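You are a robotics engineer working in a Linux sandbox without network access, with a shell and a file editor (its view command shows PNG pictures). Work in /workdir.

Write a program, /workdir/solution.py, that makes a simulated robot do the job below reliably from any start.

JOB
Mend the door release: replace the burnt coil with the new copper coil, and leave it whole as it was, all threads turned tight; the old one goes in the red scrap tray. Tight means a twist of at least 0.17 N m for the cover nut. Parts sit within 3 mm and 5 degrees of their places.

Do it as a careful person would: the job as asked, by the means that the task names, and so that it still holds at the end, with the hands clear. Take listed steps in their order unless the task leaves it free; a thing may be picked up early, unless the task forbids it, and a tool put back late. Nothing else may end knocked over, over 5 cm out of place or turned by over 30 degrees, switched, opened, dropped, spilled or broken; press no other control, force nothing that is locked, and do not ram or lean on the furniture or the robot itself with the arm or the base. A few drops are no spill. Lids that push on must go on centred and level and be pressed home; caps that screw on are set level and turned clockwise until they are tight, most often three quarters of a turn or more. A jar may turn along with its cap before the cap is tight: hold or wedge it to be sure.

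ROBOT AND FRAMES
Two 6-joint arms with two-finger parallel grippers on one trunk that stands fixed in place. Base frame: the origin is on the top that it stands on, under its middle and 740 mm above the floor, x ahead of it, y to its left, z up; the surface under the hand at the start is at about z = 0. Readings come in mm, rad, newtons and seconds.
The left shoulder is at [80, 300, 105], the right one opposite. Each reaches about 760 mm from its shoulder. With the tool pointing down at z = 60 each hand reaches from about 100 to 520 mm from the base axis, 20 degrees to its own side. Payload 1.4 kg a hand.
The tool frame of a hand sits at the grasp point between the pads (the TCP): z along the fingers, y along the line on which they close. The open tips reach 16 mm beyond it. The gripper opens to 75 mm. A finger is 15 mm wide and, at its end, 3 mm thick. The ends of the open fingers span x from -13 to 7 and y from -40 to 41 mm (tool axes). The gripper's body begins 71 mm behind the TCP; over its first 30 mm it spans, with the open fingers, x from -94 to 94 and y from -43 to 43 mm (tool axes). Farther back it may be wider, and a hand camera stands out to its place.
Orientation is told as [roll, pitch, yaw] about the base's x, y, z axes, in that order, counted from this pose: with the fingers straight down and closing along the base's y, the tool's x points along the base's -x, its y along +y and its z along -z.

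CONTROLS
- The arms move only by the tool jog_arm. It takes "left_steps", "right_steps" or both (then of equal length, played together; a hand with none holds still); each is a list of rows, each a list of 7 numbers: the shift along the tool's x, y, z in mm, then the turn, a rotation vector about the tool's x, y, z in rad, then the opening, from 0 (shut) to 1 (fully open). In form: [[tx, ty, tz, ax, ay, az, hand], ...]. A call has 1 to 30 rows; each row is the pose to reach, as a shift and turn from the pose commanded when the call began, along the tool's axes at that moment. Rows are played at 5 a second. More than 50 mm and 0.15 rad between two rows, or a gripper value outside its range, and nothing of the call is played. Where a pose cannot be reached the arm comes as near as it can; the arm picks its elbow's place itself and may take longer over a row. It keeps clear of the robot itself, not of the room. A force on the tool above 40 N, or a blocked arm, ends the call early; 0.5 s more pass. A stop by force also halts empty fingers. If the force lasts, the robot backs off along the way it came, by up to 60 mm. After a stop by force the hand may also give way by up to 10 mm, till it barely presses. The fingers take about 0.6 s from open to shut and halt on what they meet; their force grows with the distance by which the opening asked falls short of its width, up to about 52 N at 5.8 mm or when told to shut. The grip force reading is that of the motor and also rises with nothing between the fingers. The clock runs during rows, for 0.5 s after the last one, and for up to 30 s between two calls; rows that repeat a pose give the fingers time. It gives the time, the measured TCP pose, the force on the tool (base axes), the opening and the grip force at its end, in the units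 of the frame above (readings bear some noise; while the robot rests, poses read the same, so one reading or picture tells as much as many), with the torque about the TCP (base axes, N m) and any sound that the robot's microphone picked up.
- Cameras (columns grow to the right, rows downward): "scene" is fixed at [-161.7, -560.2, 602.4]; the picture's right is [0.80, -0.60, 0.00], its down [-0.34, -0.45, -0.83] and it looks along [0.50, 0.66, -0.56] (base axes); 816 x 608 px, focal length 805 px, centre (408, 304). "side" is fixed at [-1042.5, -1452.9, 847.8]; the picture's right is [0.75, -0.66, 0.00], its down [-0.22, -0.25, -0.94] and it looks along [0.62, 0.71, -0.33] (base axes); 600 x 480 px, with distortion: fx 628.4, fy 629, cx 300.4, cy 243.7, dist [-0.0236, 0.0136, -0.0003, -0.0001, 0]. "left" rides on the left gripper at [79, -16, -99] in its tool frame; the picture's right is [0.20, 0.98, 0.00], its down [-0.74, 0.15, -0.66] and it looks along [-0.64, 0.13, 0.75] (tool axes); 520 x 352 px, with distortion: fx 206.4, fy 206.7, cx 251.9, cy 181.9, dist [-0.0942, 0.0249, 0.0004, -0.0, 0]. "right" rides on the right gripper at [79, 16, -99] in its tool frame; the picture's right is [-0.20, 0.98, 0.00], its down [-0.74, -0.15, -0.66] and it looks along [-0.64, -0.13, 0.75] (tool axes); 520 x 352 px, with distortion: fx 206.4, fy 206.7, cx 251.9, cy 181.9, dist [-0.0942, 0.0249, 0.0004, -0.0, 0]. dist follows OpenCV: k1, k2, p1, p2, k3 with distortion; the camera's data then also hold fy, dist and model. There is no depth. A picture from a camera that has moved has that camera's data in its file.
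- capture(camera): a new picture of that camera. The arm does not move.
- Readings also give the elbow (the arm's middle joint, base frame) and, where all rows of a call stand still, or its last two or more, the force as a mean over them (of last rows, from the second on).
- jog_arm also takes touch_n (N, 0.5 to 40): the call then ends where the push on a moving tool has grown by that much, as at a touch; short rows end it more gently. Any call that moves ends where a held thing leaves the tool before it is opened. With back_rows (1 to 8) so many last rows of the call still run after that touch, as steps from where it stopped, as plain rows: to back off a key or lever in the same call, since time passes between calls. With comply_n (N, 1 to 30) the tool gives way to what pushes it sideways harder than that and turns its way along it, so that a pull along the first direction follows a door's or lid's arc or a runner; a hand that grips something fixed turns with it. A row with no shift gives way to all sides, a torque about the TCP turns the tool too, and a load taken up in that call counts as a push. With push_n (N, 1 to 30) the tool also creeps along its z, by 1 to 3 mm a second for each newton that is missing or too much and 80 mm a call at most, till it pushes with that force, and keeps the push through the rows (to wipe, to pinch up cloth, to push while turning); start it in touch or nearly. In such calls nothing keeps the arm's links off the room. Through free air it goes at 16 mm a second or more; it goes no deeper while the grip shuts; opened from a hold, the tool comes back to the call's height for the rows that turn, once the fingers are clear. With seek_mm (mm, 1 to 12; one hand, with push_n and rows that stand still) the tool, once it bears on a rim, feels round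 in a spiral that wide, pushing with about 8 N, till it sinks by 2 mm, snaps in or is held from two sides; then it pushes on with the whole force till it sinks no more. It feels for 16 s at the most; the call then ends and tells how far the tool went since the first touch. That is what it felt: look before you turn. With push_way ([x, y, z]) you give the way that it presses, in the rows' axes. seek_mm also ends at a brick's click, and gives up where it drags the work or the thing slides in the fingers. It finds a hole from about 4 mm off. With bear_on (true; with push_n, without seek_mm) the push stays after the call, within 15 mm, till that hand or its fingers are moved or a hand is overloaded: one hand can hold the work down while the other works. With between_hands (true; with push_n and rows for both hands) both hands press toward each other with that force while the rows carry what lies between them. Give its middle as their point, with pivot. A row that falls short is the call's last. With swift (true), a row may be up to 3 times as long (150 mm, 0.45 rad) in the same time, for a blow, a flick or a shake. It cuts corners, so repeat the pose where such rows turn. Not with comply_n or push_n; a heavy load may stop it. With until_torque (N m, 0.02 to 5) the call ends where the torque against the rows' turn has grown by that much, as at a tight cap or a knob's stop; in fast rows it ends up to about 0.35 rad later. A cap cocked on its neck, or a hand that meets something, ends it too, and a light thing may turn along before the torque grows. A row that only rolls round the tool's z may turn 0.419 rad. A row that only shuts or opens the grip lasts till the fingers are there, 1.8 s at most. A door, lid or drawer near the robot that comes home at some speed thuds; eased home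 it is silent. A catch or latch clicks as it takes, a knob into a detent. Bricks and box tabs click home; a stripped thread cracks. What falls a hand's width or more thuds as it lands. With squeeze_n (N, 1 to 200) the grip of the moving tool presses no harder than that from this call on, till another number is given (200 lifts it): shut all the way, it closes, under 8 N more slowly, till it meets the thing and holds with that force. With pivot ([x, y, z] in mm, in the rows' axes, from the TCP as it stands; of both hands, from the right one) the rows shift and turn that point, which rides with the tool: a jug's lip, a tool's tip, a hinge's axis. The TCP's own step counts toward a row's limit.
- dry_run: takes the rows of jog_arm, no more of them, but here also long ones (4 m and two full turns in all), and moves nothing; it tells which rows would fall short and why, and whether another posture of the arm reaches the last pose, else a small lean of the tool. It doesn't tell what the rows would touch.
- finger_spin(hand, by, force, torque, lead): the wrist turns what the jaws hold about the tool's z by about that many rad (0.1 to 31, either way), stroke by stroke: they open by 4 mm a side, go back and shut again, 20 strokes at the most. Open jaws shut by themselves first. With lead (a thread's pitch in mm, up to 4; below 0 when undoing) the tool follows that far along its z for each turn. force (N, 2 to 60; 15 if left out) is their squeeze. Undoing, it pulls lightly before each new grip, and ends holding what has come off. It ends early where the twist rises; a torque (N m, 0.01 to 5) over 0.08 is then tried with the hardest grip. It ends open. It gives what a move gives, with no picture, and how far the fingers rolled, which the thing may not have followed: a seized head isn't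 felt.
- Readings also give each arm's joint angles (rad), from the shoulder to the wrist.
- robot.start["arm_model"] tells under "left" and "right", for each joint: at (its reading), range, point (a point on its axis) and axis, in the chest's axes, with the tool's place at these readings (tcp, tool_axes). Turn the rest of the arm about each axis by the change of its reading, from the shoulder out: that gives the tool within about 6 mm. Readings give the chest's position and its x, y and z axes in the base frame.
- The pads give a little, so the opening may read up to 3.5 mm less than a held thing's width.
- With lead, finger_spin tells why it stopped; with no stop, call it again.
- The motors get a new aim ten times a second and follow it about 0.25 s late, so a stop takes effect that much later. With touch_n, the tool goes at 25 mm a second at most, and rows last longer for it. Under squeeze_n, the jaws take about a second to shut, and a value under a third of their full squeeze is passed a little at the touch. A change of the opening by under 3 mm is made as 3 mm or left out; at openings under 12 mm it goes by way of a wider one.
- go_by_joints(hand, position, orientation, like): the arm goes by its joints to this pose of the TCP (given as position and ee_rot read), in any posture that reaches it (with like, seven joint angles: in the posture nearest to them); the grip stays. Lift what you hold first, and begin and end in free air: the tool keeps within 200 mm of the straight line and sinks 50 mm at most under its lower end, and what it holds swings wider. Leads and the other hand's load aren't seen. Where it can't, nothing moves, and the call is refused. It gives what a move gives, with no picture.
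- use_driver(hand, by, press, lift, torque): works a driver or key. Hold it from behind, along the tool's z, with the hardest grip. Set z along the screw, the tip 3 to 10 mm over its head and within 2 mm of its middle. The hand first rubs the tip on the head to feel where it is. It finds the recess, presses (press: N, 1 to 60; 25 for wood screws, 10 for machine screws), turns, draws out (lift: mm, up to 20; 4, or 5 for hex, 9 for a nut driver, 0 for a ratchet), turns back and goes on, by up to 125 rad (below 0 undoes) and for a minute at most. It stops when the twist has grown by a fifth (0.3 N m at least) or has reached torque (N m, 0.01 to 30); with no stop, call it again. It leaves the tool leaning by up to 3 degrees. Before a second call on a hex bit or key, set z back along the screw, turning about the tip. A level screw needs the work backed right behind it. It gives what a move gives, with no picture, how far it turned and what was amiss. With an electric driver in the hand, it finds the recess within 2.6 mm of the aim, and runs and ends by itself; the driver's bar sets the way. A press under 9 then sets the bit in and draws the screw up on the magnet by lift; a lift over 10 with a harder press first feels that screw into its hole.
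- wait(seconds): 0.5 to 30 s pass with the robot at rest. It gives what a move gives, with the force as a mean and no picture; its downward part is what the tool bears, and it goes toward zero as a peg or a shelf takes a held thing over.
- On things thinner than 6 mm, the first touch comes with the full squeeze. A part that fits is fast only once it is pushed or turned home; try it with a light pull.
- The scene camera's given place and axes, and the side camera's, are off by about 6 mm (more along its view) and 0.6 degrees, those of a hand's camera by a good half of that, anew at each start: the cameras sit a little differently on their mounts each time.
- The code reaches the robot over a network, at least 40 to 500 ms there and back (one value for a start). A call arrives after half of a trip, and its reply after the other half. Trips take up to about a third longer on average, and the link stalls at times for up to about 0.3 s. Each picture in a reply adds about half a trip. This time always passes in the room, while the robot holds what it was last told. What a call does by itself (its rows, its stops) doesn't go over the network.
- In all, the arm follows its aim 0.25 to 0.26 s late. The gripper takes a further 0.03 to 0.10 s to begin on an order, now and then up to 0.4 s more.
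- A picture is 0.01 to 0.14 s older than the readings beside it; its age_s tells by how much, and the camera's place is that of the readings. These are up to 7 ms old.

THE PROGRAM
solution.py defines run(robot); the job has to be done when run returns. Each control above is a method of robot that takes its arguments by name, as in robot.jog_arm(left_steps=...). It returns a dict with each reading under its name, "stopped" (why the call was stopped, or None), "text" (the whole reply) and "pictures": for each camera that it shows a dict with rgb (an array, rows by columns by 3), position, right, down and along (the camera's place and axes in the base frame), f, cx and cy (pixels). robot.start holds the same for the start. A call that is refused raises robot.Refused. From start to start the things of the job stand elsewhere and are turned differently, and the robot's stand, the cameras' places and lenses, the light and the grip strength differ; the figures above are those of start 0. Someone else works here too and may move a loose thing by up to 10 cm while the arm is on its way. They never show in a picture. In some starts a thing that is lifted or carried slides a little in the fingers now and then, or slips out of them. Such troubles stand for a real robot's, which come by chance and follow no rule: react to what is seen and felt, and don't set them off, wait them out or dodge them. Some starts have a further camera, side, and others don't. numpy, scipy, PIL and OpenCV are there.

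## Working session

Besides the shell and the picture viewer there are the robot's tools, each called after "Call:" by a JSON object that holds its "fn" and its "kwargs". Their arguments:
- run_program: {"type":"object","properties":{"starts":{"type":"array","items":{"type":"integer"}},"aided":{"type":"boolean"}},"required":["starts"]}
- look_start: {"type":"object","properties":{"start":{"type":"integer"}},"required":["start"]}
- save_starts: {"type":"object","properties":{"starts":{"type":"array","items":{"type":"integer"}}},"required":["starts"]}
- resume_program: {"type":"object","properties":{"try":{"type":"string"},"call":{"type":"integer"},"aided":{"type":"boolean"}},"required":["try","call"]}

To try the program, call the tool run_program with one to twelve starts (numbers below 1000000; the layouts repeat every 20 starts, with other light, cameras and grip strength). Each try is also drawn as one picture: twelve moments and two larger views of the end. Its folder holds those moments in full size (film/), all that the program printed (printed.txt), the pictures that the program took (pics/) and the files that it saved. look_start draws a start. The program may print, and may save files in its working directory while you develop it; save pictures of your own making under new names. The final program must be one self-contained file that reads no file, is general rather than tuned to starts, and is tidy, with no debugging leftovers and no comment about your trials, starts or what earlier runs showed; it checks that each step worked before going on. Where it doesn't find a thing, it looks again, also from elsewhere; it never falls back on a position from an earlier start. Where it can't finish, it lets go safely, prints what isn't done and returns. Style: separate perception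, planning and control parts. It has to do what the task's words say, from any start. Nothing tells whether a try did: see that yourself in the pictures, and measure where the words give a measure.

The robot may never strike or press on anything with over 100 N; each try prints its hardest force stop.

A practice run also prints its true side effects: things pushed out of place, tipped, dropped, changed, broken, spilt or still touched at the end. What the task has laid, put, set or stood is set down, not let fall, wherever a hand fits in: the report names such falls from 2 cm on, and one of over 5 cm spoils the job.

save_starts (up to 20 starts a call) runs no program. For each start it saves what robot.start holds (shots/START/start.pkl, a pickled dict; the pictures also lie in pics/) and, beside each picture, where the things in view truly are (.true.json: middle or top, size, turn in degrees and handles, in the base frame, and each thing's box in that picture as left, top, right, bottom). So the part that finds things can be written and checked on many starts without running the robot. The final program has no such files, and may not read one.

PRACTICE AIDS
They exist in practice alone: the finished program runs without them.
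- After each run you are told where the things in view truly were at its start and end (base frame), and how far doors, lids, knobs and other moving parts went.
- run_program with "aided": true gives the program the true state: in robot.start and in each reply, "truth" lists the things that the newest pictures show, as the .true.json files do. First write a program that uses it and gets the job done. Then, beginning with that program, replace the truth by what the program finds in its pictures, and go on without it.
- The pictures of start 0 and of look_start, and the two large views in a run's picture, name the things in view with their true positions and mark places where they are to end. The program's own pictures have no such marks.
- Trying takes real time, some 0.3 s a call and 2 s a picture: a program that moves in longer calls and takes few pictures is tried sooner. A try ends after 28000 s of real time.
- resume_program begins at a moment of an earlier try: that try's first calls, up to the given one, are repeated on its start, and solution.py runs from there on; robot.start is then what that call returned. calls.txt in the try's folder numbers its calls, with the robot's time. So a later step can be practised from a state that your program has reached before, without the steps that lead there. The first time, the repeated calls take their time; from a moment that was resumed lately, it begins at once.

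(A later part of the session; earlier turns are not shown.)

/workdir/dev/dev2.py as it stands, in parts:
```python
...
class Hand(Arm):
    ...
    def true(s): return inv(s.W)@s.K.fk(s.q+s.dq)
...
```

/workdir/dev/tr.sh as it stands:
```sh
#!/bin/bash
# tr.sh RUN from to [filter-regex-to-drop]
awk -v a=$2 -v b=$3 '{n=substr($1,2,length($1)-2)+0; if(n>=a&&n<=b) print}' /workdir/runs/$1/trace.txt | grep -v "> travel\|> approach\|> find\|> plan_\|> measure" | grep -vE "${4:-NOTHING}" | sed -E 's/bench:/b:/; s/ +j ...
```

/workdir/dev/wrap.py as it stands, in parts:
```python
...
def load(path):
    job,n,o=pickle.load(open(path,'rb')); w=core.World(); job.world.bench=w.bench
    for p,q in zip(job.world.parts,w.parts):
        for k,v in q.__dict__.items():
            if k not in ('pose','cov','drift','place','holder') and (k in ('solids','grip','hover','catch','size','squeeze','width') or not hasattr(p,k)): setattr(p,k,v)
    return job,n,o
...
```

```bash
cd /workdir && cat src/5_control.py && cat src/6_job.py | head -c 21000
```

```text
# ------------------------------------------------------------------------------------------------
# Control
# ------------------------------------------------------------------------------------------------

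class Arm:
    """One arm: it follows poses on the bench, leading each joint by what its friction holds back."""

    FRICTION = np.array([[6, 22, 18, 19, 17, 15], [-7, -28, -21, -23, -19, -17]]) / 1000
    LEAST_TRAVEL = np.array([0.012, 0.02, 0.02, 0.02, 0.02, 0.02])

    def __init__(self, robot, side):
        start = robot.start
        self.robot, self.side = robot, side
        self.chain = Chain(start['arm_model'][side], np.array(start['chest position']))
        self._read(start)
        self.command, self.jaws = self.reading, self.opening
        self.lead, self.local_lead, self.approached = self.FRICTION.copy(), None, np.inf
        shot = start['pictures'][side]
        camera = pose(shot['position'],
                      nearest_rotation(np.transpose([shot['right'], shot['down'], shot['along']])))
        self.eye = Eye(self.chain, inverse(self.reading) @ camera, self.q)
        self.held, self.resting = None, False

    @property
    def pose(self):
        return self.eye.hand(self.q)

    @property
    def shoulder(self):
        return transform(inverse(self.eye.bench), self.chain.points[0])

    def azimuth(self, frame):
        offset = frame[:3, 3] - self.shoulder
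        return np.arctan2(offset[1], offset[0])

    def solve(self, frame, q=None):
        return self.chain.solve(self.eye.bench @ frame, q, self.eye.offset + self.eye.play)

    def capture(self):
        return Picture(self.robot.capture(camera=self.side)['pictures'][self.side])

    def follow(self, frames, jaws=None):
        """Moves through hand poses in free air and rests at the last."""
        self._track(self._joint_path(frames), self.lead, 0.2, jaws)

    def line(self, goal):
        self.follow(between(self, self.pose, goal, 10)[1:])

    def work(self, frames, **options):
        """Moves through hand poses while in contact. Returns whether a torque stopped it."""
        return self._track(self._joint_path(frames), self.lead, 0.0, **options)

    def approach(self, goal, point):
        """Comes down to `goal` with every joint moving; repeated there, it gets more exact.

        `point` is the point of the hand frame that is to be exact if the hand has to lean.
        """
        end = self.solve(goal, self.q)
        miss = transform(goal, point) - transform(self.eye.hand(end), point)
        goal = level(*miss) @ goal
        end = self.solve(goal, end)
        back = self.solve(raised(goal, 15), end) - end
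        jacobian = self.chain.forward(end)[1]
        back[[0, 4, 5]] = 1e-6, -1e-6 * np.sign(jacobian[:3, 0] @ jacobian[:3, 4]), 1e-6
        back = np.where(back < 0, -1, 1) * np.maximum(np.abs(back), self.LEAST_TRAVEL)
        back = np.clip(end + back, self.chain.low, self.chain.high) - end
        if np.abs(end - self.approached).max() > 0.15:
            self.local_lead = self.lead.copy()
        self.approached = end
        path = self._joint_path(between(self, self.pose, raised(goal, 15), 10)[1:-1])
        self._track(path + [end + back * share for share in (1, 1, 0.7, 0.4, 0.15, 0)],
                    self.local_lead, 0.5)

    def press(self, depth):
        """Goes on straight down from an approach, with the joints' lead as it stands."""
        lead = self.chain.solve(self.command, self.q, slack=0.1) - self.q
        lead = np.clip(lead, 1.5 * self.lead[1], 1.5 * self.lead[0])
        path = self._joint_path(between(self, self.pose, raised(self.pose, -depth), 3)[1:])
        self._play([q + lead for q in path + [path[-1]] * 2], self.jaws)

    def set_jaws(self, opening, squeeze=None):
        """Lets the arm stop pressing, then moves the fingers."""
        options = {} if squeeze is None else {'squeeze_n': squeeze}
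        self._play([self.q] * 4, [self.jaws] + [opening] * 3, **options)

    def _joint_path(self, frames):
        path = [self.q]
        for frame in frames:
            path.append(self.solve(frame, path[-1]))
        return path[1:]

    def _track(self, path, lead, gain, jaws=None, **options):
        """Follows joint readings with a `lead` for each way, which it corrects by the final miss."""
        last, run, commands = self.q.copy(), np.zeros(6), []
        for q in path:
            change = np.where(np.abs(q - last) > 0.002, q - last, 0)
            last, run = last + change, np.where(change * run < 0, 0, run) + change
            commands.append(q + np.select([run > 0, run < 0], lead))
        stopped = self._play(commands + [commands[-1]] * 2, self.jaws if jaws is None else jaws,
                             **options)
        lead += gain * (path[-1] - self.q) * np.array([run > 0.009, run < -0.009])
        np.clip(lead, *np.sort([0.3 * self.FRICTION, 1.7 * self.FRICTION], 0) + [[[-0.004]], [[0.004]]],
                out=lead)
        return stopped

    def _play(self, commands, jaws, **options):
        """Sends joint aims as rows. Returns whether a torque stopped them."""
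        steps, last = [], self.command
        for q, opening in zip(commands, np.broadcast_to(jaws, len(commands))):
            frame = self.chain.forward(q)[0]
            motion = untwist(inverse(last) @ frame)
            count = int(max(np.linalg.norm(motion[:3]) / 45, np.linalg.norm(motion[3:]) / 0.148)) + 1
            steps += [(last @ twist(motion * (k + 1) / count), opening) for k in range(count)]
            last = frame
        while steps:
            rows = []
            for frame, opening in steps[:30]:
                motion = untwist(inverse(self.command) @ frame)
                if np.linalg.norm(motion[3:]) > 2.6:
                    break
                rows.append([*(motion * np.tile(TOOL_SIGNS, 2)).tolist(), float(opening) / 75])
            reply = self.robot.jog_arm(**{self.side + '_steps': rows}, **options)
            (self.command, self.jaws), steps = steps[len(rows) - 1], steps[len(rows):]
            self._read(reply)
            if self._interrupted(reply):
                return True
        return False

    def _interrupted(self, reply):
        stopped, fell_short = reply['stopped'] or '', 'out of reach' in reply['text']
        if 'commanded pose is now the measured' in stopped:
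            self.command = self.reading
        elif stopped or fell_short:
            self._read(self.robot.go_by_joints(
                hand=self.side, position=reply[self.side + '_position'],
                orientation=reply[self.side + '_ee_rot'], like=reply[self.side + '_joint angles']))
            self.command = self._frame(reply)
        if 'torque grew' in stopped:
            return True
        if self.held and self.jaws == 0 and self.opening < self.held.width - 4:
            raise Setback(f'the {self.held.name} slipped out of the {self.side} hand')
        if stopped or fell_short:
            raise Setback(stopped or f'the {self.side} arm fell short of a pose')
        return False

    def _frame(self, reply):
        roll, pitch, yaw = reply[self.side + '_ee_rot']
        return pose(reply[self.side + '_position'],
                    rotation([0, 0, yaw]) @ rotation([0, pitch, 0]) @ rotation([roll, 0, 0]))

    def _read(self, reply):
        self.reading, self.opening = self._frame(reply), reply[self.side + '_grip_width']
        angles = np.array(reply[self.side + '_joint angles'])[self.chain.joints]
        self.q = self.chain.solve(self.reading, angles, slack=0.1)


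# ------------------------------------------------------------------------------------------------
# The job
# ------------------------------------------------------------------------------------------------

TIGHT_TORQUE = 0.23
NUDGES = ((0, 0), (0, 0), (1.3, 0), (-1.3, 0), (0, 1.3), (0, -1.3),
          (1.7, 1.7), (-1.7, -1.7), (1.7, -1.7), (-1.7, 1.7))
LOOKOUTS = ((-30, 220), (70, 220), (-30, 0), (70, 0), (-30, -220), (70, -220))


class Job:
    """The steps of the repair. Each checks its result and can be taken up again after a setback."""

    def __init__(self, robot):
        self.robot, self.world = robot, World()
        self.arms = [Arm(robot, side) for side in ('left', 'right')]
        self.active = None
        self.turns = {nut: 0.0 for nut in self.world.nuts}

    def steps(self):
        world = self.world
        return ([(f'find the release with the {arm.side} hand', self.survey, arm) for arm in self.arms]
                + [(f'find the {part.name}', self.find, part) for part in (world.tray, world.coil)]
                + [('take a cover nut off', self.remove_nut, nut) for nut in world.nuts]
                + [(f'take the {part.name} off', self.set_aside, part)
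                   for part in (world.cover, world.bar)]
                + [('put the burnt coil in the scrap tray', self.scrap, world.burnt)]
                + [(f'fit the {part.name}', self.install, part)
                   for part in (world.coil, world.bar, world.cover)]
                + [('screw a cover nut on tight', self.fasten_nut, nut) for nut in world.nuts])

    def persist(self, step, subject, attempts=6):
        for attempt in range(attempts):
            try:
                if attempt:
                    self.recover()
                return step(subject)
            except Setback as setback:
                print(f'Trying again: {setback}.')
        raise Unfinished('it went wrong too often')

    def recover(self):
        """Writes off a part that has left the hand, and lifts the hand clear."""
        arm = self.active
        part = arm.held
        if part and arm.opening < part.width - 4:
            part.believe('unknown', arm.pose @ part.pose, None, None)
            arm.held = None
        if not arm.held and arm.jaws == 0:
            arm.set_jaws(min(arm.opening + 16, 75))
        self.travel(arm, arm.pose)

    # Moving and looking

    def use(self, arm):
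        for other in self.arms:
            if other is not arm and not other.resting:
                self.rest(other)
        self.active, arm.resting = arm, False

    def rest(self, arm):
        self.active = arm
        self.travel(arm, self.own_side(arm, 270, 330, 150), 75)
        arm.resting = True

    @staticmethod
    def own_side(arm, x, y, z):
        """A level pose given in the robot's frame, with y toward the arm's own side."""
        return inverse(arm.eye.bench) @ level(x, y if arm.side == 'left' else -y, z)

    def travel(self, arm, goal, jaws=None):
        jaws = arm.jaws if jaws is None else jaws
        if arm.eye.bench_found:
            route = plan_route(self.world, arm, goal, max(jaws, arm.opening))
        else:
            route = between(arm, arm.pose, goal, 22)[1:]
        arm.follow(route, jaws)

    def look(self, arm):
        """Takes a picture and updates the hand and the things in it. Returns it with their fits."""
        picture = arm.capture()
        layers = arm.eye.observe(picture, arm.q, arm.opening, self.world)
        if layers is None:
            raise Setback(f'the {arm.side} hand does not make out the bench')
        return picture, layers

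    def survey(self, arm):
        self.use(arm)
        arm.eye.forget_bench()
        for x, y in ((265, 30), (230, 90), (290, -20)):
            self.travel(arm, self.own_side(arm, x, y, 165), 75)
            picture = arm.capture()
            if (arm.eye.calibrate(picture, arm.opening)
                    and arm.eye.find_bench(picture, arm.q, arm.opening, self.world)):
                break
        else:
            raise Unfinished('the release is not to be seen')
        for part in (self.world.tray, self.world.coil):
            if part.place == 'unknown':
                self.spot(arm, picture, part)
        for yaw in (-0.9, 0.9):
            self.travel(arm, level(0, 0, 125, arm.azimuth(np.eye(4)) + yaw))
            self.look(arm)

    def spot(self, arm, picture, part):
        """Searches one picture for a part. Returns whether it is there."""
        last = None if part.pose is None else part.pose[:2, 3]
        places = search_places(last, 150 if part is self.world.cover else np.inf)
        frame = arm.eye.search(picture, arm.q, arm.opening, self.world, part, places)
        if frame is None:
            return False
        if last is not None and abs(wrap(heading(frame) - heading(part.pose))) > np.pi / 2:
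            frame = frame @ level(yaw=np.pi)
        part.lay(frame, doubt=3)
        return True

    def find(self, part):
        """Looks from one place after another for a part whose whereabouts are unknown."""
        if part.place != 'unknown':
            return
        spots = np.array(LOOKOUTS, float)
        if part.pose is not None:
            last = part.pose[:2, 3]
            spots = [last, *spots[np.argsort(np.linalg.norm(spots - last, axis=1))]]
        for spot in spots:
            arm, frame = plan_view([arm for arm in self.arms if arm.held] or self.arms, spot)
            self.use(arm)
            self.travel(arm, frame, None if arm.held else 75)
            if self.spot(arm, self.look(arm)[0], part):
                return
        raise Unfinished(f'the {part.name} is nowhere to be seen')

    def watch(self, arm, part):
        """Looks, and makes sure that a loose part is still where it was."""
        picture, layers = self.look(arm)
        if part.place == 'loose' and layers[part].quality < GOOD_FIT:
            before, part.place = part.pose, 'unknown'
            if not self.spot(arm, picture, part) or np.linalg.norm(part.pose - before) > 6:
                raise Setback(f'the {part.name} is not where it was')
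        return picture

    def settle(self, arm, part, goal, points, tolerance):
        """Approaches `goal()` till the pictures show the hand's `points` where they belong."""
        for attempt in range(8):
            arm.approach(goal(), points().mean(0))
            self.watch(arm, part)
            miss = transform(arm.pose, points()) - transform(goal(), points())
            if (np.linalg.norm(miss[:, :2], axis=1).max() < tolerance * (1 + 0.15 * attempt)
                    and abs(miss[:, 2].mean()) < 2.2):
                return
        raise Setback(f'the {arm.side} hand does not settle at the {part.name}')

    # Taking and placing

    def pick(self, part, arm, grip):
        self.use(arm)
        self.travel(arm, part.pose @ grip, jaw_opening(part))
        self.watch(arm, part)
        pads = np.array([[-20.0, 0, 0], [20.0, 0, 0]])
        self.settle(arm, part, lambda: part.pose @ grip, lambda: pads, 2.0)
        self.shut(arm, part)
        self.take_over(arm, part, inverse(arm.pose) @ part.pose)
        self.travel(arm, arm.pose)
        self.look(arm)

    def shut(self, arm, part):
        arm.set_jaws(0, part.squeeze)
        if abs(arm.opening - part.width) > 3:
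            arm.set_jaws(jaw_opening(part))
            raise Setback(f'the jaws do not have the {part.name} squarely')

    @staticmethod
    def take_over(arm, part, frame):
        """Notes a part as held; the jaws have centred and squared it."""
        yaw = 0.0 if part.is_round else np.pi * np.round(heading(frame) / np.pi)
        pitch = np.arctan2(frame[0, 2], frame[2, 2])
        frame = pose(frame[:3, 3] * [1, 0, 1], rotation([0, pitch, 0]) @ rotation([0, 0, yaw]))
        spin = 0.0 if part.is_round else 1.0
        part.believe('held', frame, variance(1.5, 0.4, 0.8, 0.012, 0.02, 0.012 * spin),
                     variance(0.3, 0.05, 0.2, 0.002, 0.005, 0.002 * spin), arm)
        arm.held = part

    def fetch(self, part, targets, arms=None):
        """Gets a part into a hand that can take it to one of `targets()`, by way of the other hand
        and the board if need be. Returns that arm and the best target."""
        arms = arms or self.arms
        for _ in range(4):
            if not part.holder:
                self.find(part)
                cost, arm, grip = plan_pick(self.world, arms, part, targets())
                if cost > MOST_STRAIN:
                    _, arm, grip = plan_pick(self.world, self.arms, part)
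                self.pick(part, arm, grip)
            arm = part.holder
            cost, target = min(((grip_strain(self.world, arm, part, target, inverse(part.pose)), target)
                                for target in targets()), key=lambda option: option[0])
            if arm in arms and cost < MOST_STRAIN and self.well_held(part):
                return arm, target
            self.park(part, [other for other in arms if other is not arm or cost < MOST_STRAIN])
        raise Unfinished(f'neither hand can take the {part.name} to its place')

    @staticmethod
    def well_held(part):
        return (tilt(part.pose) < 0.07 and abs(part.pose[0, 3]) < 7
                and abs(part.pose[2, 3] + part.grip) < 5)

    def park(self, part, takers=()):
        arm = part.holder
        target = plan_parking(self.world, arm, part, takers)
        self.travel(arm, target @ inverse(part.pose))
        self.look(arm)
        self.put_down(arm, part, target)

    def put_down(self, arm, part, target):
        """Lowers the held part till it stands at `target`, lets go and sees that it is there."""
        arm.line(raised(target, 8) @ inverse(part.pose))
        arm.press(13)
        self.look(arm)
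        frame = arm.pose @ part.pose
        self.let_go(arm, part)
        part.lay(level(*frame[:2, 3], target[2, 3], heading(frame)))
        self.travel(arm, arm.pose)
        self.watch(arm, part)

    @staticmethod
    def let_go(arm, part):
        arm.set_jaws(jaw_opening(part))
        arm.held = None

    def insert(self, arm, part, target):
        """Brings the held part over its seat and pushes till it has passed the studs' ends or the
        pocket's rim, feeling about if it does not."""
        reach = min(part.size[0], STUD_Y) * (not part.is_round)
        keys = np.array([[-reach, 0, 0], [reach, 0, 0]]) + [0, 0, 38.0 * (part is self.world.cover)]
        self.travel(arm, raised(target, part.hover) @ inverse(part.pose))
        self.look(arm)
        for nudge in NUDGES:
            if not self.well_held(part):
                raise Setback(f'the {part.name} has slid in the fingers')
            hover = level(*nudge, part.hover) @ target
            self.settle(arm, part, lambda: hover @ inverse(part.pose),
                        lambda: transform(part.pose, keys), 0.8)
            arm.press(self.height(arm, part) - part.catch + 7)
            self.look(arm)
            if self.height(arm, part) < part.catch - 2:
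                return
        raise Setback(f'the {part.name} does not go in')

    @staticmethod
    def height(arm, part):
        """How far above its seat the held part is."""
        return (arm.pose @ part.pose)[2, 3] - part.seat[2, 3]

    def check_seated(self, arm, part, picture):
        """Measures a mounted part; if it stands proud or askew, it is noted so, to be fitted anew."""
        frame, quality = arm.eye.measure(picture, arm.q, arm.opening, self.world, part, part.pose,
                                         variance(1, 1, 3, 0.02, 0.03, 0.02))
        if quality < GOOD_FIT or abs(frame[2, 3] - part.seat[2, 3]) > 2.8 or tilt(frame) > 0.05:
            part.believe('mounted', frame, part.cov, part.drift)
            raise Setback(f'the {part.name} is not down on its seat')

    # Steps

    def set_aside(self, part):
        if part.place == 'mounted':
            _, arm, grip = plan_pick(self.world, self.arms, part)
            self.pick(part, arm, grip)
        if part.holder:
            self.park(part)
        self.find(part)

    def scrap(self, part):
        tray = self.world.tray

        def targets():
            self.find(tray)
            return [tray.pose @ level(z=TRAY_FLOOR, yaw=yaw) for yaw in np.arange(4) * np.pi / 2]

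        arm, target = self.fetch(part, targets)
        inside = inverse(tray.pose) @ target
        self.travel(arm, target @ inverse(part.pose))
        self.watch(arm, tray)
        self.put_down(arm, part, tray.pose @ inside)
        if (np.abs((inverse(tray.pose) @ part.pose)[:2, 3]) > tray.size[:2] - 15).any():
            raise Setback('the burnt coil is not in the tray')

    def install(self, part):
        arm, target = self.fetch(part, lambda: [part.seat @ level(yaw=turn) for turn in part.turns])
        self.insert(arm, part, target)
        for extra in (5, 10, 16):
            arm.press(self.height(arm, part) + extra)
            self.look(arm)
            if self.height(arm, part) < 2:
                break
        self.let_go(arm, part)
        part.mount()
        self.travel(arm, arm.pose)
        self.check_seated(arm, part, self.look(arm)[0])

    # Nuts

    def grip_nut(self, arm, nut, yaw):
        """Turns the open hand back round a nut on its stud, centres it there and shuts it."""
        def goal():
            return level(*nut.pose[:3, 3] + [0, 0, nut.grip], yaw)

        if np.linalg.norm(arm.pose[:3, 3] - goal()[:3, 3]) > 10:
            self.travel(arm, goal(), jaw_opening(nut))
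        else:
            arm.line(goal())
        self.look(arm)
        if (np.abs(arm.pose[:3, 3] - goal()[:3, 3]) > 2.5).any():
            self.settle(arm, nut, goal, lambda: np.zeros((1, 3)), 2.5)
        self.shut(arm, nut)

    def turn_nut(self, arm, nut, angle, step=0.12, sink=0.0, **options):
        """Turns the gripped nut, anticlockwise if positive. Returns whether a torque stopped it."""
        start, count = arm.pose, int(abs(angle) / step) + 1
        axis = nut.seat[:2, 3] if nut.holder else nut.pose[:2, 3]
        stopped = arm.work([level(*axis, start[2, 3] - sink + PITCH * part / (2 * np.pi),
                                  heading(start) + part)
                            for part in np.linspace(0, angle, count + 1)[1:]], **options)
        turned = (angle + wrap(heading(arm.pose) - heading(start) - angle)) / (2 * np.pi)
        self.turns[nut] += turned
        if not nut.holder:
            nut.pose = raised(nut.pose, PITCH * turned)
        return stopped

    @staticmethod
    def comes_away(arm):
        """Pulls lightly on the gripped nut. Returns whether it is off its thread."""
        start = arm.pose
        arm.work([raised(start, 4.5), raised(start, 9)])
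        return arm.pose[2, 3] - start[2, 3] > 5

    def remove_nut(self, nut):
        if nut.place == 'mounted':
            arm, low, high = plan_turning(self.arms, nut)
            self.use(arm)
            while not nut.holder:
                if self.turns[nut] > 14:
                    raise Unfinished('a cover nut does not come off')
                self.grip_nut(arm, nut, low)
                in_hand = inverse(arm.pose) @ nut.pose
                self.turn_nut(arm, nut, high - low)
                if self.turns[nut] > 4 and self.comes_away(arm):
                    self.take_over(arm, nut, level(z=in_hand[2, 3]))
                else:
                    arm.set_jaws(jaw_opening(nut))
        self.set_aside(nut)

    def start_nut(self, arm, nut, low):
        """Sets a nut on its stud and turns it till its thread holds."""
        arm, target = self.fetch(nut, lambda: [nut.seat @ level(yaw=turn) for turn in nut.turns], [arm])
        self.insert(arm, nut, target)
        height, before = self.height(arm, nut), self.turns[nut]
        room = (heading(arm.pose) - low) % (2 * np.pi)
        self.turn_nut(arm, nut, -room, sink=4)
        if self.comes_away(arm):
            self.turns[nut] = before
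            raise Setback('the nut has not caught its thread')
        self.let_go(arm, nut)
        nut.mount(height)

    def fasten_nut(self, nut):
        arm, low, high = plan_turning(self.arms, nut)
        if nut.place != 'mounted':
            self.start_nut(arm, nut, low)
        self.use(arm)
        stops = 0
        while stops < 2:
            if self.turns[nut] < -4:
                raise Unfinished('a cover nut does not get tight')
            free_run = 2 * np.pi * (self.turns[nut] - 0.8)
            span = min(high - low, max(free_run, 1.3))
            self.grip_nut(arm, nut, high)
            stopped = self.turn_nut(arm, nut, -span, 0.12 if free_run > 1.3 else 0.05,
                                    until_torque=TIGHT_TORQUE)
            arm.set_jaws(jaw_opening(nut))
            stops = stops + 1 if stopped else 0
        self.travel(arm, arm.pose)
        self.check_seated(arm, nut, self.look(arm)[0])

    def withdraw(self):
        """Sets down what a hand still holds and takes both hands away."""
        for arm in self.arms:
            for _ in range(3):
                try:
                    if not arm.resting:
                        self.active = arm
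                        self.recover()
                        if arm.held:
                            self.park(arm.held)
                        self.rest(arm)
                except (Setback, Unfinished, self.robot.Refused) as trouble:
                    print(f'While withdrawing: {trouble}.')


def run(robot):
    job = Job(robot)
    steps = job.steps()
    for number, (name, step, subject) in enumerate(steps):
        try:
            job.persist(step, subject)
        except (Unfinished, robot.Refused) as trouble:
            print(f'Stopped: {trouble}. Not done: ' + '; '.join(left[0] for left in steps[number:]))
            break
        print(f'Done: {name}.')
    job.withdraw()
```

```bash
cd /workdir && cat dev/wrap.py && cat dev/inc.sh dev/ts.sh && ls && ls -d runs/* 2>/dev/null | tail -20; cat solution.py
```

```text
import sys,os,pickle,copy,time,traceback
sys.path.insert(0,'/workdir/dev')
import importlib, numpy as np, cv2
core=importlib.import_module(os.environ.get('CORE','core'))
np.set_printoptions(precision=2,suppress=True,linewidth=220)
KEY=['nutA','nutB','cover','bar','burnt','coil','tray']
TN={'cover nut':'nut','release cover':'cover','copper coil':'coil','burnt coil':'burnt','red scrap tray':'tray'}
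class S: n=0; out=None; truth=None; origin=None; looks=0; job=None; t=0
def say(*a):
    if S.out: print('[%d]'%S.n,*a,file=S.out,flush=True)
def f(v,k=1): return '('+' '.join('%.*f'%(k,x) for x in v)+')'
def pf(T):
    y=core.heading(T); l=core.rotation_vector(core.rotation([0,0,-y])@T[:3,:3])
    return f(T[:3,3])+f(np.degrees([l[0],l[1],y]))
class Proxy:
    def __init__(s,r): s.r=r; s.start=r.start; s.Refused=r.Refused; s.note(r.start)
    def note(s,d):
        if 'truth' in d:
            S.truth=[t for t in d['truth'] if 'centre' in t and 'size' in t]
            for t in S.truth:
                if t['name']=='repair board' and S.origin is None: S.origin=np.array([t['centre'][0]-20,t['centre'][1]+10,0])
    def __getattr__(s,name):
        def call(**kw):
            S.n+=1
            try: d=getattr(s.r,name)(**kw)
            except s.Refused as e: S.n-=1; say('REFUSED',name,e); raise
            s.note(d)
            if name=='capture': S.shot=d['pictures'][kw['camera']]
            else:
                side='left' if 'left_steps' in kw or kw.get('hand')=='left' else 'right'
                extra=[l for l in d['text'].split('\n') if not l.startswith(('left_','right_','chest','time_s','left joints','right joints','stops so far'))]
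                rows=kw.get(side+'_steps',[]); S.t=d.get('time_s')
                say('   ',name,side,len(rows),{k:v for k,v in kw.items() if not k.endswith('steps')} or '','t',S.t,'w',d.get(side+'_grip_width'),'F',d.get(side+'_contact_force'),'Mz',d.get(side+'_ft_torque',[0]*3)[2],extra or '')
            return d
        return call
def states(w): return [(p.place,None if p.pose is None else p.pose.copy(),p.cov,p.drift) for p in w.parts]
def truth_of(key,est):
    if not S.truth or S.origin is None: return None
    c=[t for t in S.truth if TN.get(t['name'],'bar' if ('bar' in t['name'] or 'retain' in t['name']) else None)==key.rstrip('AB')]
    if not c: return None
    return min(c,key=lambda t:np.linalg.norm(np.array(t['centre'])-S.origin-est))
def mid(p,T): return core.transform(T,[0,0,{'cover nut':8,'retainer bar':5}.get(p.name,p.size[2]/2)])
def install():
    E=core.Eye; obs=E.observe
    def observe(s,picture,q,opening,world):
        snap=dict(eye=copy.deepcopy(s),states=states(world),q=q,opening=opening,shot={k:v for k,v in S.shot.items() if k!='rgb'},png=cv2.imencode('.png',S.shot['rgb'])[1],truth=S.truth,origin=S.origin)
        pickle.dump(snap,open('look_%04d.pkl'%S.n,'wb')); before=s.hand(q); t0=time.time(); S.looks+=1
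        L=obs(s,picture,q,opening,world)
        if L is None: say('LOOK FAILED',pf(before)); return L
        H=s.hand(q); txt=''
        for k,p in zip(KEY,world.parts):
            if p in L and L[p].sought>3:
                txt+=' %s:%.2f/%d'%(k,L[p].quality,L[p].sought)
                T=H@p.pose if p.place=='held' else p.pose; t=truth_of(k,mid(p,T))
                if p.place=='held': txt+='HELD'+pf(p.pose)+'at'+pf(T)
                if t:
                    e=mid(p,T)-(np.array(t['centre'])-S.origin)
                    if np.abs(e).max()>1.3 or p.place=='held': txt+='err'+f(e)+('tilt%s'%t['tilt'] if t['tilt'] else '')
        say('look',pf(H),'jump',f(H[:3,3]-before[:3,3]),'bench:%.2f/%d'%(L['bench'].quality,L['bench'].sought)+txt,'%.1fs'%(time.time()-t0))
        return L
    E.observe=observe
    def traced(cls,name):
        fn=getattr(cls,name)
        def g(*a,**k):
            def nm(x):
                if isinstance(x,core.Part): return KEY[S.job.world.parts.index(x)]
                if isinstance(x,core.Arm): return x.side
                if isinstance(x,np.ndarray) and x.shape==(4,4): return pf(x)
                if isinstance(x,(float,int,bool,np.bool_)): return '%.2f'%x
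                if isinstance(x,tuple): return '<'+' '.join(nm(y) for y in x)+'>'
                return ''
            say('>',name,*[nm(x) for x in a])
            try: r=fn(*a,**k)
            except (core.Setback,core.Unfinished) as e: say('<',name,'RAISED',e); raise
            if r is not None: say('<',name,nm(r))
            return r
        setattr(cls,name,staticmethod(g) if isinstance(cls,type) and isinstance(cls.__dict__[name],staticmethod) else g)
    for n in 'survey spot find travel settle pick park put_down insert check_seated turn_nut comes_away start_nut recover rest'.split():
        if hasattr(core.Job,n): traced(core.Job,n)
    for n in 'plan_pick plan_parking plan_turning'.split(): traced(core,n)
    tr=core.Arm._track
    def track(s,path,*a,**k):
        q0=s.q.copy(); r=tr(s,path,*a,**k); P=np.array([q0]+list(path)); run=[]
        for j in range(6):
            d=np.diff(P[:,j])[::-1]; d=d[np.abs(d)>1e-4]
            if not len(d): run.append(0); continue
            n=np.argmax(np.r_[np.sign(d)!=np.sign(d[0]),True]); run.append(d[:n].sum())
        cmd=s.chain.solve(s.command,s.q,slack=.1); e=s.eye.hand(s.q)[:3,3]-s.eye.hand(path[-1])[:3,3]
        say('    track',s.side,'run',f(np.array(run)*1e3,0),'err',f((s.q-path[-1])*1e3,0),'lag',f((cmd-s.q)*1e3,0),'mm',f(e))
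        pickle.dump((S.n,s.side,P,s.q.copy(),cmd,bool(s.held),s.jaws),open('track.pkl','ab'))
        return r
    core.Arm._track=track
    traced(core.Arm,'press'); traced(core.Arm,'approach'); traced(E,'measure'); traced(E,'calibrate')
def checkpoint(job,i):
    r=job.robot; job.robot=None
    for a in job.arms: a.robot=None
    pickle.dump((job,S.n,S.origin),open('ck_%02d.pkl'%i,'wb')); say('CHECKPOINT step',i,'call',S.n)
    job.robot=r
    for a in job.arms: a.robot=r
def load(path):
    job,n,o=pickle.load(open(path,'rb')); w=core.World(); job.world.bench=w.bench
    for p,q in zip(job.world.parts,w.parts):
        for k,v in q.__dict__.items():
            if k not in ('pose','cov','drift','place','holder') and (k in ('solids','grip','hover','catch','size','squeeze','width') or not hasattr(p,k)): setattr(p,k,v)
    return job,n,o
def run(robot,resume=None,first=0,upto=99,after=None):
    S.out=open('trace.txt','w'); say('WALL',time.strftime('%H:%M:%S')); install(); robot=Proxy(robot); t0=time.time()
    if resume:
        job,S.n,S.origin=load('/workdir/runs/%s/ck_%02d.pkl'%(resume,first)); job.robot=robot
        for a in job.arms: a.robot=robot
    else: job=core.Job(robot)
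    S.job=job; steps=job.steps(); ok=True
    try:
        for i,(name,step,subject) in enumerate(steps):
            if i<first: continue
            checkpoint(job,i)
            if i>=upto: break
            say('STEP',i,name)
            try: job.persist(step,subject)
            except (core.Unfinished,robot.Refused) as e:
                print('STOPPED at step',i,name,e); ok=False; break
        if after: after(job,robot)
        if upto==99 or not ok: job.withdraw()
    except Exception:
        traceback.print_exc(); ok=False; say(traceback.format_exc())
    for a in job.arms: say(a.side,'offset',f(a.eye.offset*1e3,0),'bench',pf(a.eye.bench),'origin',S.origin,'lead',f(a.lead[0]*1e3,0),f(a.lead[1]*1e3,0))
    say('WALL',time.strftime('%H:%M:%S')); print('OK' if ok else 'FAILED','calls',S.n,'looks',S.looks,'t',S.t,'real %.0f'%(time.time()-t0))
def replay(path):
    s=pickle.load(open(path,'rb')); w=core.World()
    for p,st in zip(w.parts,s['states']): p.place,p.pose,p.cov,p.drift=st
    shot=dict(s['shot'],rgb=cv2.imdecode(s['png'],1)); S.truth,S.origin=s['truth'],s['origin']
    return s['eye'],core.Picture(shot),s['q'],s['opening'],w
def draw(pic,layers,k=2,crop=None,gain=1.2):
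    im=cv2.resize((pic.rgb*gain).clip(0,255).astype(np.uint8)[:,:,::-1],None,fx=k,fy=k,interpolation=cv2.INTER_CUBIC)
    for l in layers:
        e=l.edges
        if e is None or not len(e): continue
        uv=pic.pixels(core.transform(l.pose,e.points)); o,st=e.match(pic,2); m=o-((uv-e.pixels)*e.across).sum(1)[:,None]; ok=(st*(np.abs(m)<1)).max(1)
        for p,g,pale in zip(uv,ok,e.pale):
            cv2.circle(im,tuple(int(v) for v in np.round(((p+.5)*k-.5)*16)),14,((255,200,0) if pale else (0,255,0)) if g>.3 else (0,0,255),-1,cv2.LINE_AA,4)
    return im if crop is None else im[crop[1]*k:crop[3]*k,crop[0]*k:crop[2]*k]
#!/bin/bash
# inc.sh RUNPREFIX : list incidents
for r in /workdir/runs/$1*; do echo "== $(basename $r): $(grep CHECKPOINT $r/trace.txt | awk '{printf "%s@%s ",$4,$6}')"; grep -E "RAISED|LOOK FAILED|REFUSED|Traceback" $r/trace.txt | awk '{if($1!=p)print; p=$1}' | cut -c1-110; done
#!/bin/bash
F="run \(|> settle|> press|< measure|< .*RAISED.*XXXX|> recover|(left|right) [0-9]+  w [0-9.]+ F.*Mz -?[0-9.]+ $"; S='s/ (nutA|nutB|cover|bar|tray|coil|burnt):[0-9.]+\/[0-9]+( |$)/ /g; s/ (nutA|nutB|cover|bar|tray|coil|burnt):[0-9.]+\/[0-9]+( |$)/ /g; s/jump \([^)]*\)//'
W=400 /workdir/dev/tr.sh $1 $2 $3 "$F|${4:-NOTHING}" | sed -E "$S" | cut -c1-${C:-190}
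build.sh
dev
pics
runs
shots
solution.py
src
start0
runs/019_start4
runs/020_start4
runs/021_start0
runs/022_start0
runs/023_start22
runs/023_start28
runs/023_start30
runs/023_start33
runs/024_start21
runs/024_start22
runs/024_start23
runs/024_start25
runs/024_start27
runs/024_start28
runs/024_start29
runs/024_start30
runs/024_start32
runs/024_start33
runs/024_start36
runs/024_start38
import sys; sys.path.insert(0,'/workdir/dev')
import wrap
def run(robot): wrap.run(robot)
```

```bash
cd /workdir && dev/inc.sh 024_start30; dev/inc.sh 024_start29; dev/inc.sh 024_start36; cat dev/raw.py; cat dev/tt.py; python3 - <<'E'
import json,glob
d=json.load(open('/workdir/shots/0/pics/000_scene.true.json')) if glob.glob('/workdir/shots/0/pics/000_scene.true.json') else None
for t in (d if isinstance(d,list) else d.get('things',d)): print(t)
E
```

```text
== 024_start30: 0@0 1@7 2@14 3@14 4@14 5@100 6@185 7@203 8@218 9@253 10@302 11@334 12@409 13@488 
[264] < travel RAISED the new coil slipped out of the left hand
[342] < travel RAISED the cover slipped out of the left hand
[374] < check_seated RAISED the cover is not down on its seat
== 024_start29: 0@0 1@7 2@14 3@14 4@14 5@101 6@184 7@199 8@211 9@228 10@291 
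[207] < travel RAISED the retainer bar slipped out of the right hand
[293] < pick RAISED the retainer bar is not where it was
[301] < pick RAISED the retainer bar is not where it was
[304] < pick RAISED the retainer bar is not where it was
[307] < pick RAISED the retainer bar is not where it was
[316] < pick RAISED the retainer bar is not where it was
[323] < pick RAISED the retainer bar is not where it was
== 024_start36: 0@0 1@7 2@14 3@14 4@19 5@102 6@197 7@212 8@227 9@246 10@277 11@301 12@354 13@548 
[322] < travel RAISED the cover slipped out of the right hand
[390] < insert RAISED the cover nut has slid in the fingers
[417] < settle RAISED the left hand does not settle at the cover nut
[436] < settle RAISED the left hand does not settle at the cover nut
# python dev/raw.py RUN n:x0:y0,... w h k cols -> dev/a.png raw crops
import sys,pickle,cv2,numpy as np
sys.path.insert(0,'/workdir/dev'); import wrap
w,h,k,c=map(int,sys.argv[3:7]); ims=[]
for it in sys.argv[2].split(','):
    n,x,y=it.split(':'); run,n=n.split('@') if '@' in n else (sys.argv[1],n); x,y=int(x),int(y)
    im=cv2.imdecode(pickle.load(open('/workdir/runs/%s/look_%04d.pkl'%(run,int(n)),'rb'))['png'],1)[:,:,::-1]
    ims.append(cv2.resize(im[y:y+h,x:x+w],None,fx=k,fy=k,interpolation=cv2.INTER_CUBIC))
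while len(ims)%c: ims.append(ims[0]*0)
cv2.imwrite('/workdir/dev/a.png',np.vstack([np.hstack(ims[i:i+c]) for i in range(0,len(ims),c)]))
# tt.py RUN from to name-substring : truth of things at looks
import sys,glob; sys.path.insert(0,'/workdir/dev')
from wrap import *
last=None
for x in sorted(glob.glob('/workdir/runs/%s/look_*.pkl'%sys.argv[1])):
    n=int(x[-8:-4])
    if int(sys.argv[2])<=n<=int(sys.argv[3]):
        s=pickle.load(open(x,'rb'))
        t=[(t['name'][:12],f(np.array(t['centre'])-s['origin'],0),t['yaw'],t['tilt'],t['foot_top_z']) for t in s['truth'] if any(k in t['name'] for k in sys.argv[4].split(','))]
        if t!=last: print(n,*[' '.join(map(str,u))+' |' for u in t])
        last=t
{'name': 'copper coil', 'centre': [308.0, 304.0, 22.0], 'size': [36.0, 26.0, 28.0], 'yaw': 171.0, 'tilt': 0, 'foot_top_z': [8.0, 36.0], 'box': [283, 251, 314, 282]}
{'name': 'release cover', 'centre': [335.0, 10.0, 41.0], 'size': [108.0, 54.0, 42.0], 'yaw': -90.0, 'tilt': 0, 'foot_top_z': [20.0, 62.0], 'box': [401, 307, 497, 397]}
{'name': 'cover nut', 'centre': [335.0, 42.0, 70.0], 'size': [23.0, 23.0, 16.0], 'yaw': -90.0, 'tilt': 0, 'foot_top_z': [62.0, 78.0], 'box': [420, 307, 441, 326]}
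{'name': 'cover nut', 'centre': [335.0, -22.0, 70.0], 'size': [23.0, 23.0, 16.0], 'yaw': -90.0, 'tilt': 0, 'foot_top_z': [62.0, 78.0], 'box': [455, 332, 477, 353]}
{'name': 'red scrap tray', 'top': [355.0, -265.0, 12.0], 'size': [100.0, 90.0], 'yaw': -90.0}
{'name': 'red scrap tray', 'centre': [355.0, -265.0, 22.0], 'size': [110.0, 100.0, 28.0], 'yaw': -90.0, 'tilt': 0, 'foot_top_z': [8.0, 36.0], 'box': [565, 434, 727, 569]}
{'name': 'orange t-shirt', 'centre': [617.0, 433.0, 44.0], 'corners': [[680.0, 508.0, 62.0], [527.0, 504.0, 3.0], [552.0, 285.0, 7.0], [702.0, 332.0, 2.0]], 'top_z': 144.0, 'own_corners': [[523.0, 425.0, 4.0], [627.0, 452.0, 2.0], [536.0, 304.0, 12.0], [548.0, 492.0, 1.0]], 'lies_open': 0.12, 'neck': [727.0, 401.0, 4.0], 'box': [350, 102, 483, 232]}
{'name': 'yellow duster', 'centre': [617.0, -422.0, 21.0], 'corners': [[561.0, -332.0, 1.0], [511.0, -394.0, 15.0], [621.0, -503.0, 6.0], [702.0, -378.0, 1.0]], 'top_z': 60.0, 'own_corners': [[702.0, -378.0, 1.0], [663.0, -466.0, 1.0], [667.0, -451.0, 3.0], [561.0, -332.0, 1.0]], 'lies_open': 0.22}
{'name': 'release body', 'centre': [335.0, -20.0, 40.0], 'size': [170.0, 54.0, 64.0], 'yaw': -90.0, 'tilt': 0, 'foot_top_z': [8.0, 72.0], 'box': [401, 351, 506, 423]}
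{'name': 'repair board', 'centre': [355.0, 0.0, 8.0], 'size': [700.0, 270.0, 16.0], 'yaw': -90.0, 'tilt': 0, 'foot_top_z': [0.0, 16.0], 'box': [229, 227, 797, 608]}
{'name': 'brown postal box', 'centre': [348.0, -415.0, -193.0], 'size': [183.0, 163.0, 3.0], 'yaw': -90.0, 'tilt': 0, 'foot_top_z': [-195.0, -192.0]}
{'name': 'release leaflet', 'centre': [635.0, 37.0, 133.0], 'size': [420.0, 193.0, 265.0], 'yaw': -90.0, 'tilt': 0, 'foot_top_z': [0.0, 265.0], 'box': [451, 55, 771, 388]}
{'name': 'brown postal box back wall', 'centre': [454.0, -415.0, -193.0], 'moves': 'turns', 'axis': [0.0, -1.0, 0.0], 'pivot': [430.0, -415.0, -193.0], 'now': -0.0, 'shut_open': [90.0, 0.0]}
{'name': 'brown postal box lid', 'centre': [555.0, -415.0, -193.0], 'moves': 'turns', 'axis': [0.0, -1.0, 0.0], 'pivot': [478.0, -415.0, -193.0], 'now': 0.0, 'shut_open': [90.0, 0.0]}
{'name': 'brown postal box right side', 'centre': [348.0, -531.0, -193.0], 'moves': 'turns', 'axis': [-1.0, 0.0, 0.0], 'pivot': [348.0, -506.0, -193.0], 'now': 0.0, 'shut_open': [90.0, 0.0]}
{'name': 'brown postal box right back ear', 'centre': [454.0, -530.0, -193.0], 'handles': [[474.0, -526.0, -193.0]], 'moves': 'turns', 'axis': [0.0, -1.0, 0.0], 'pivot': [427.0, -531.0, -193.0], 'now': 0.0, 'shut_open': [90.0, 0.0]}
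```

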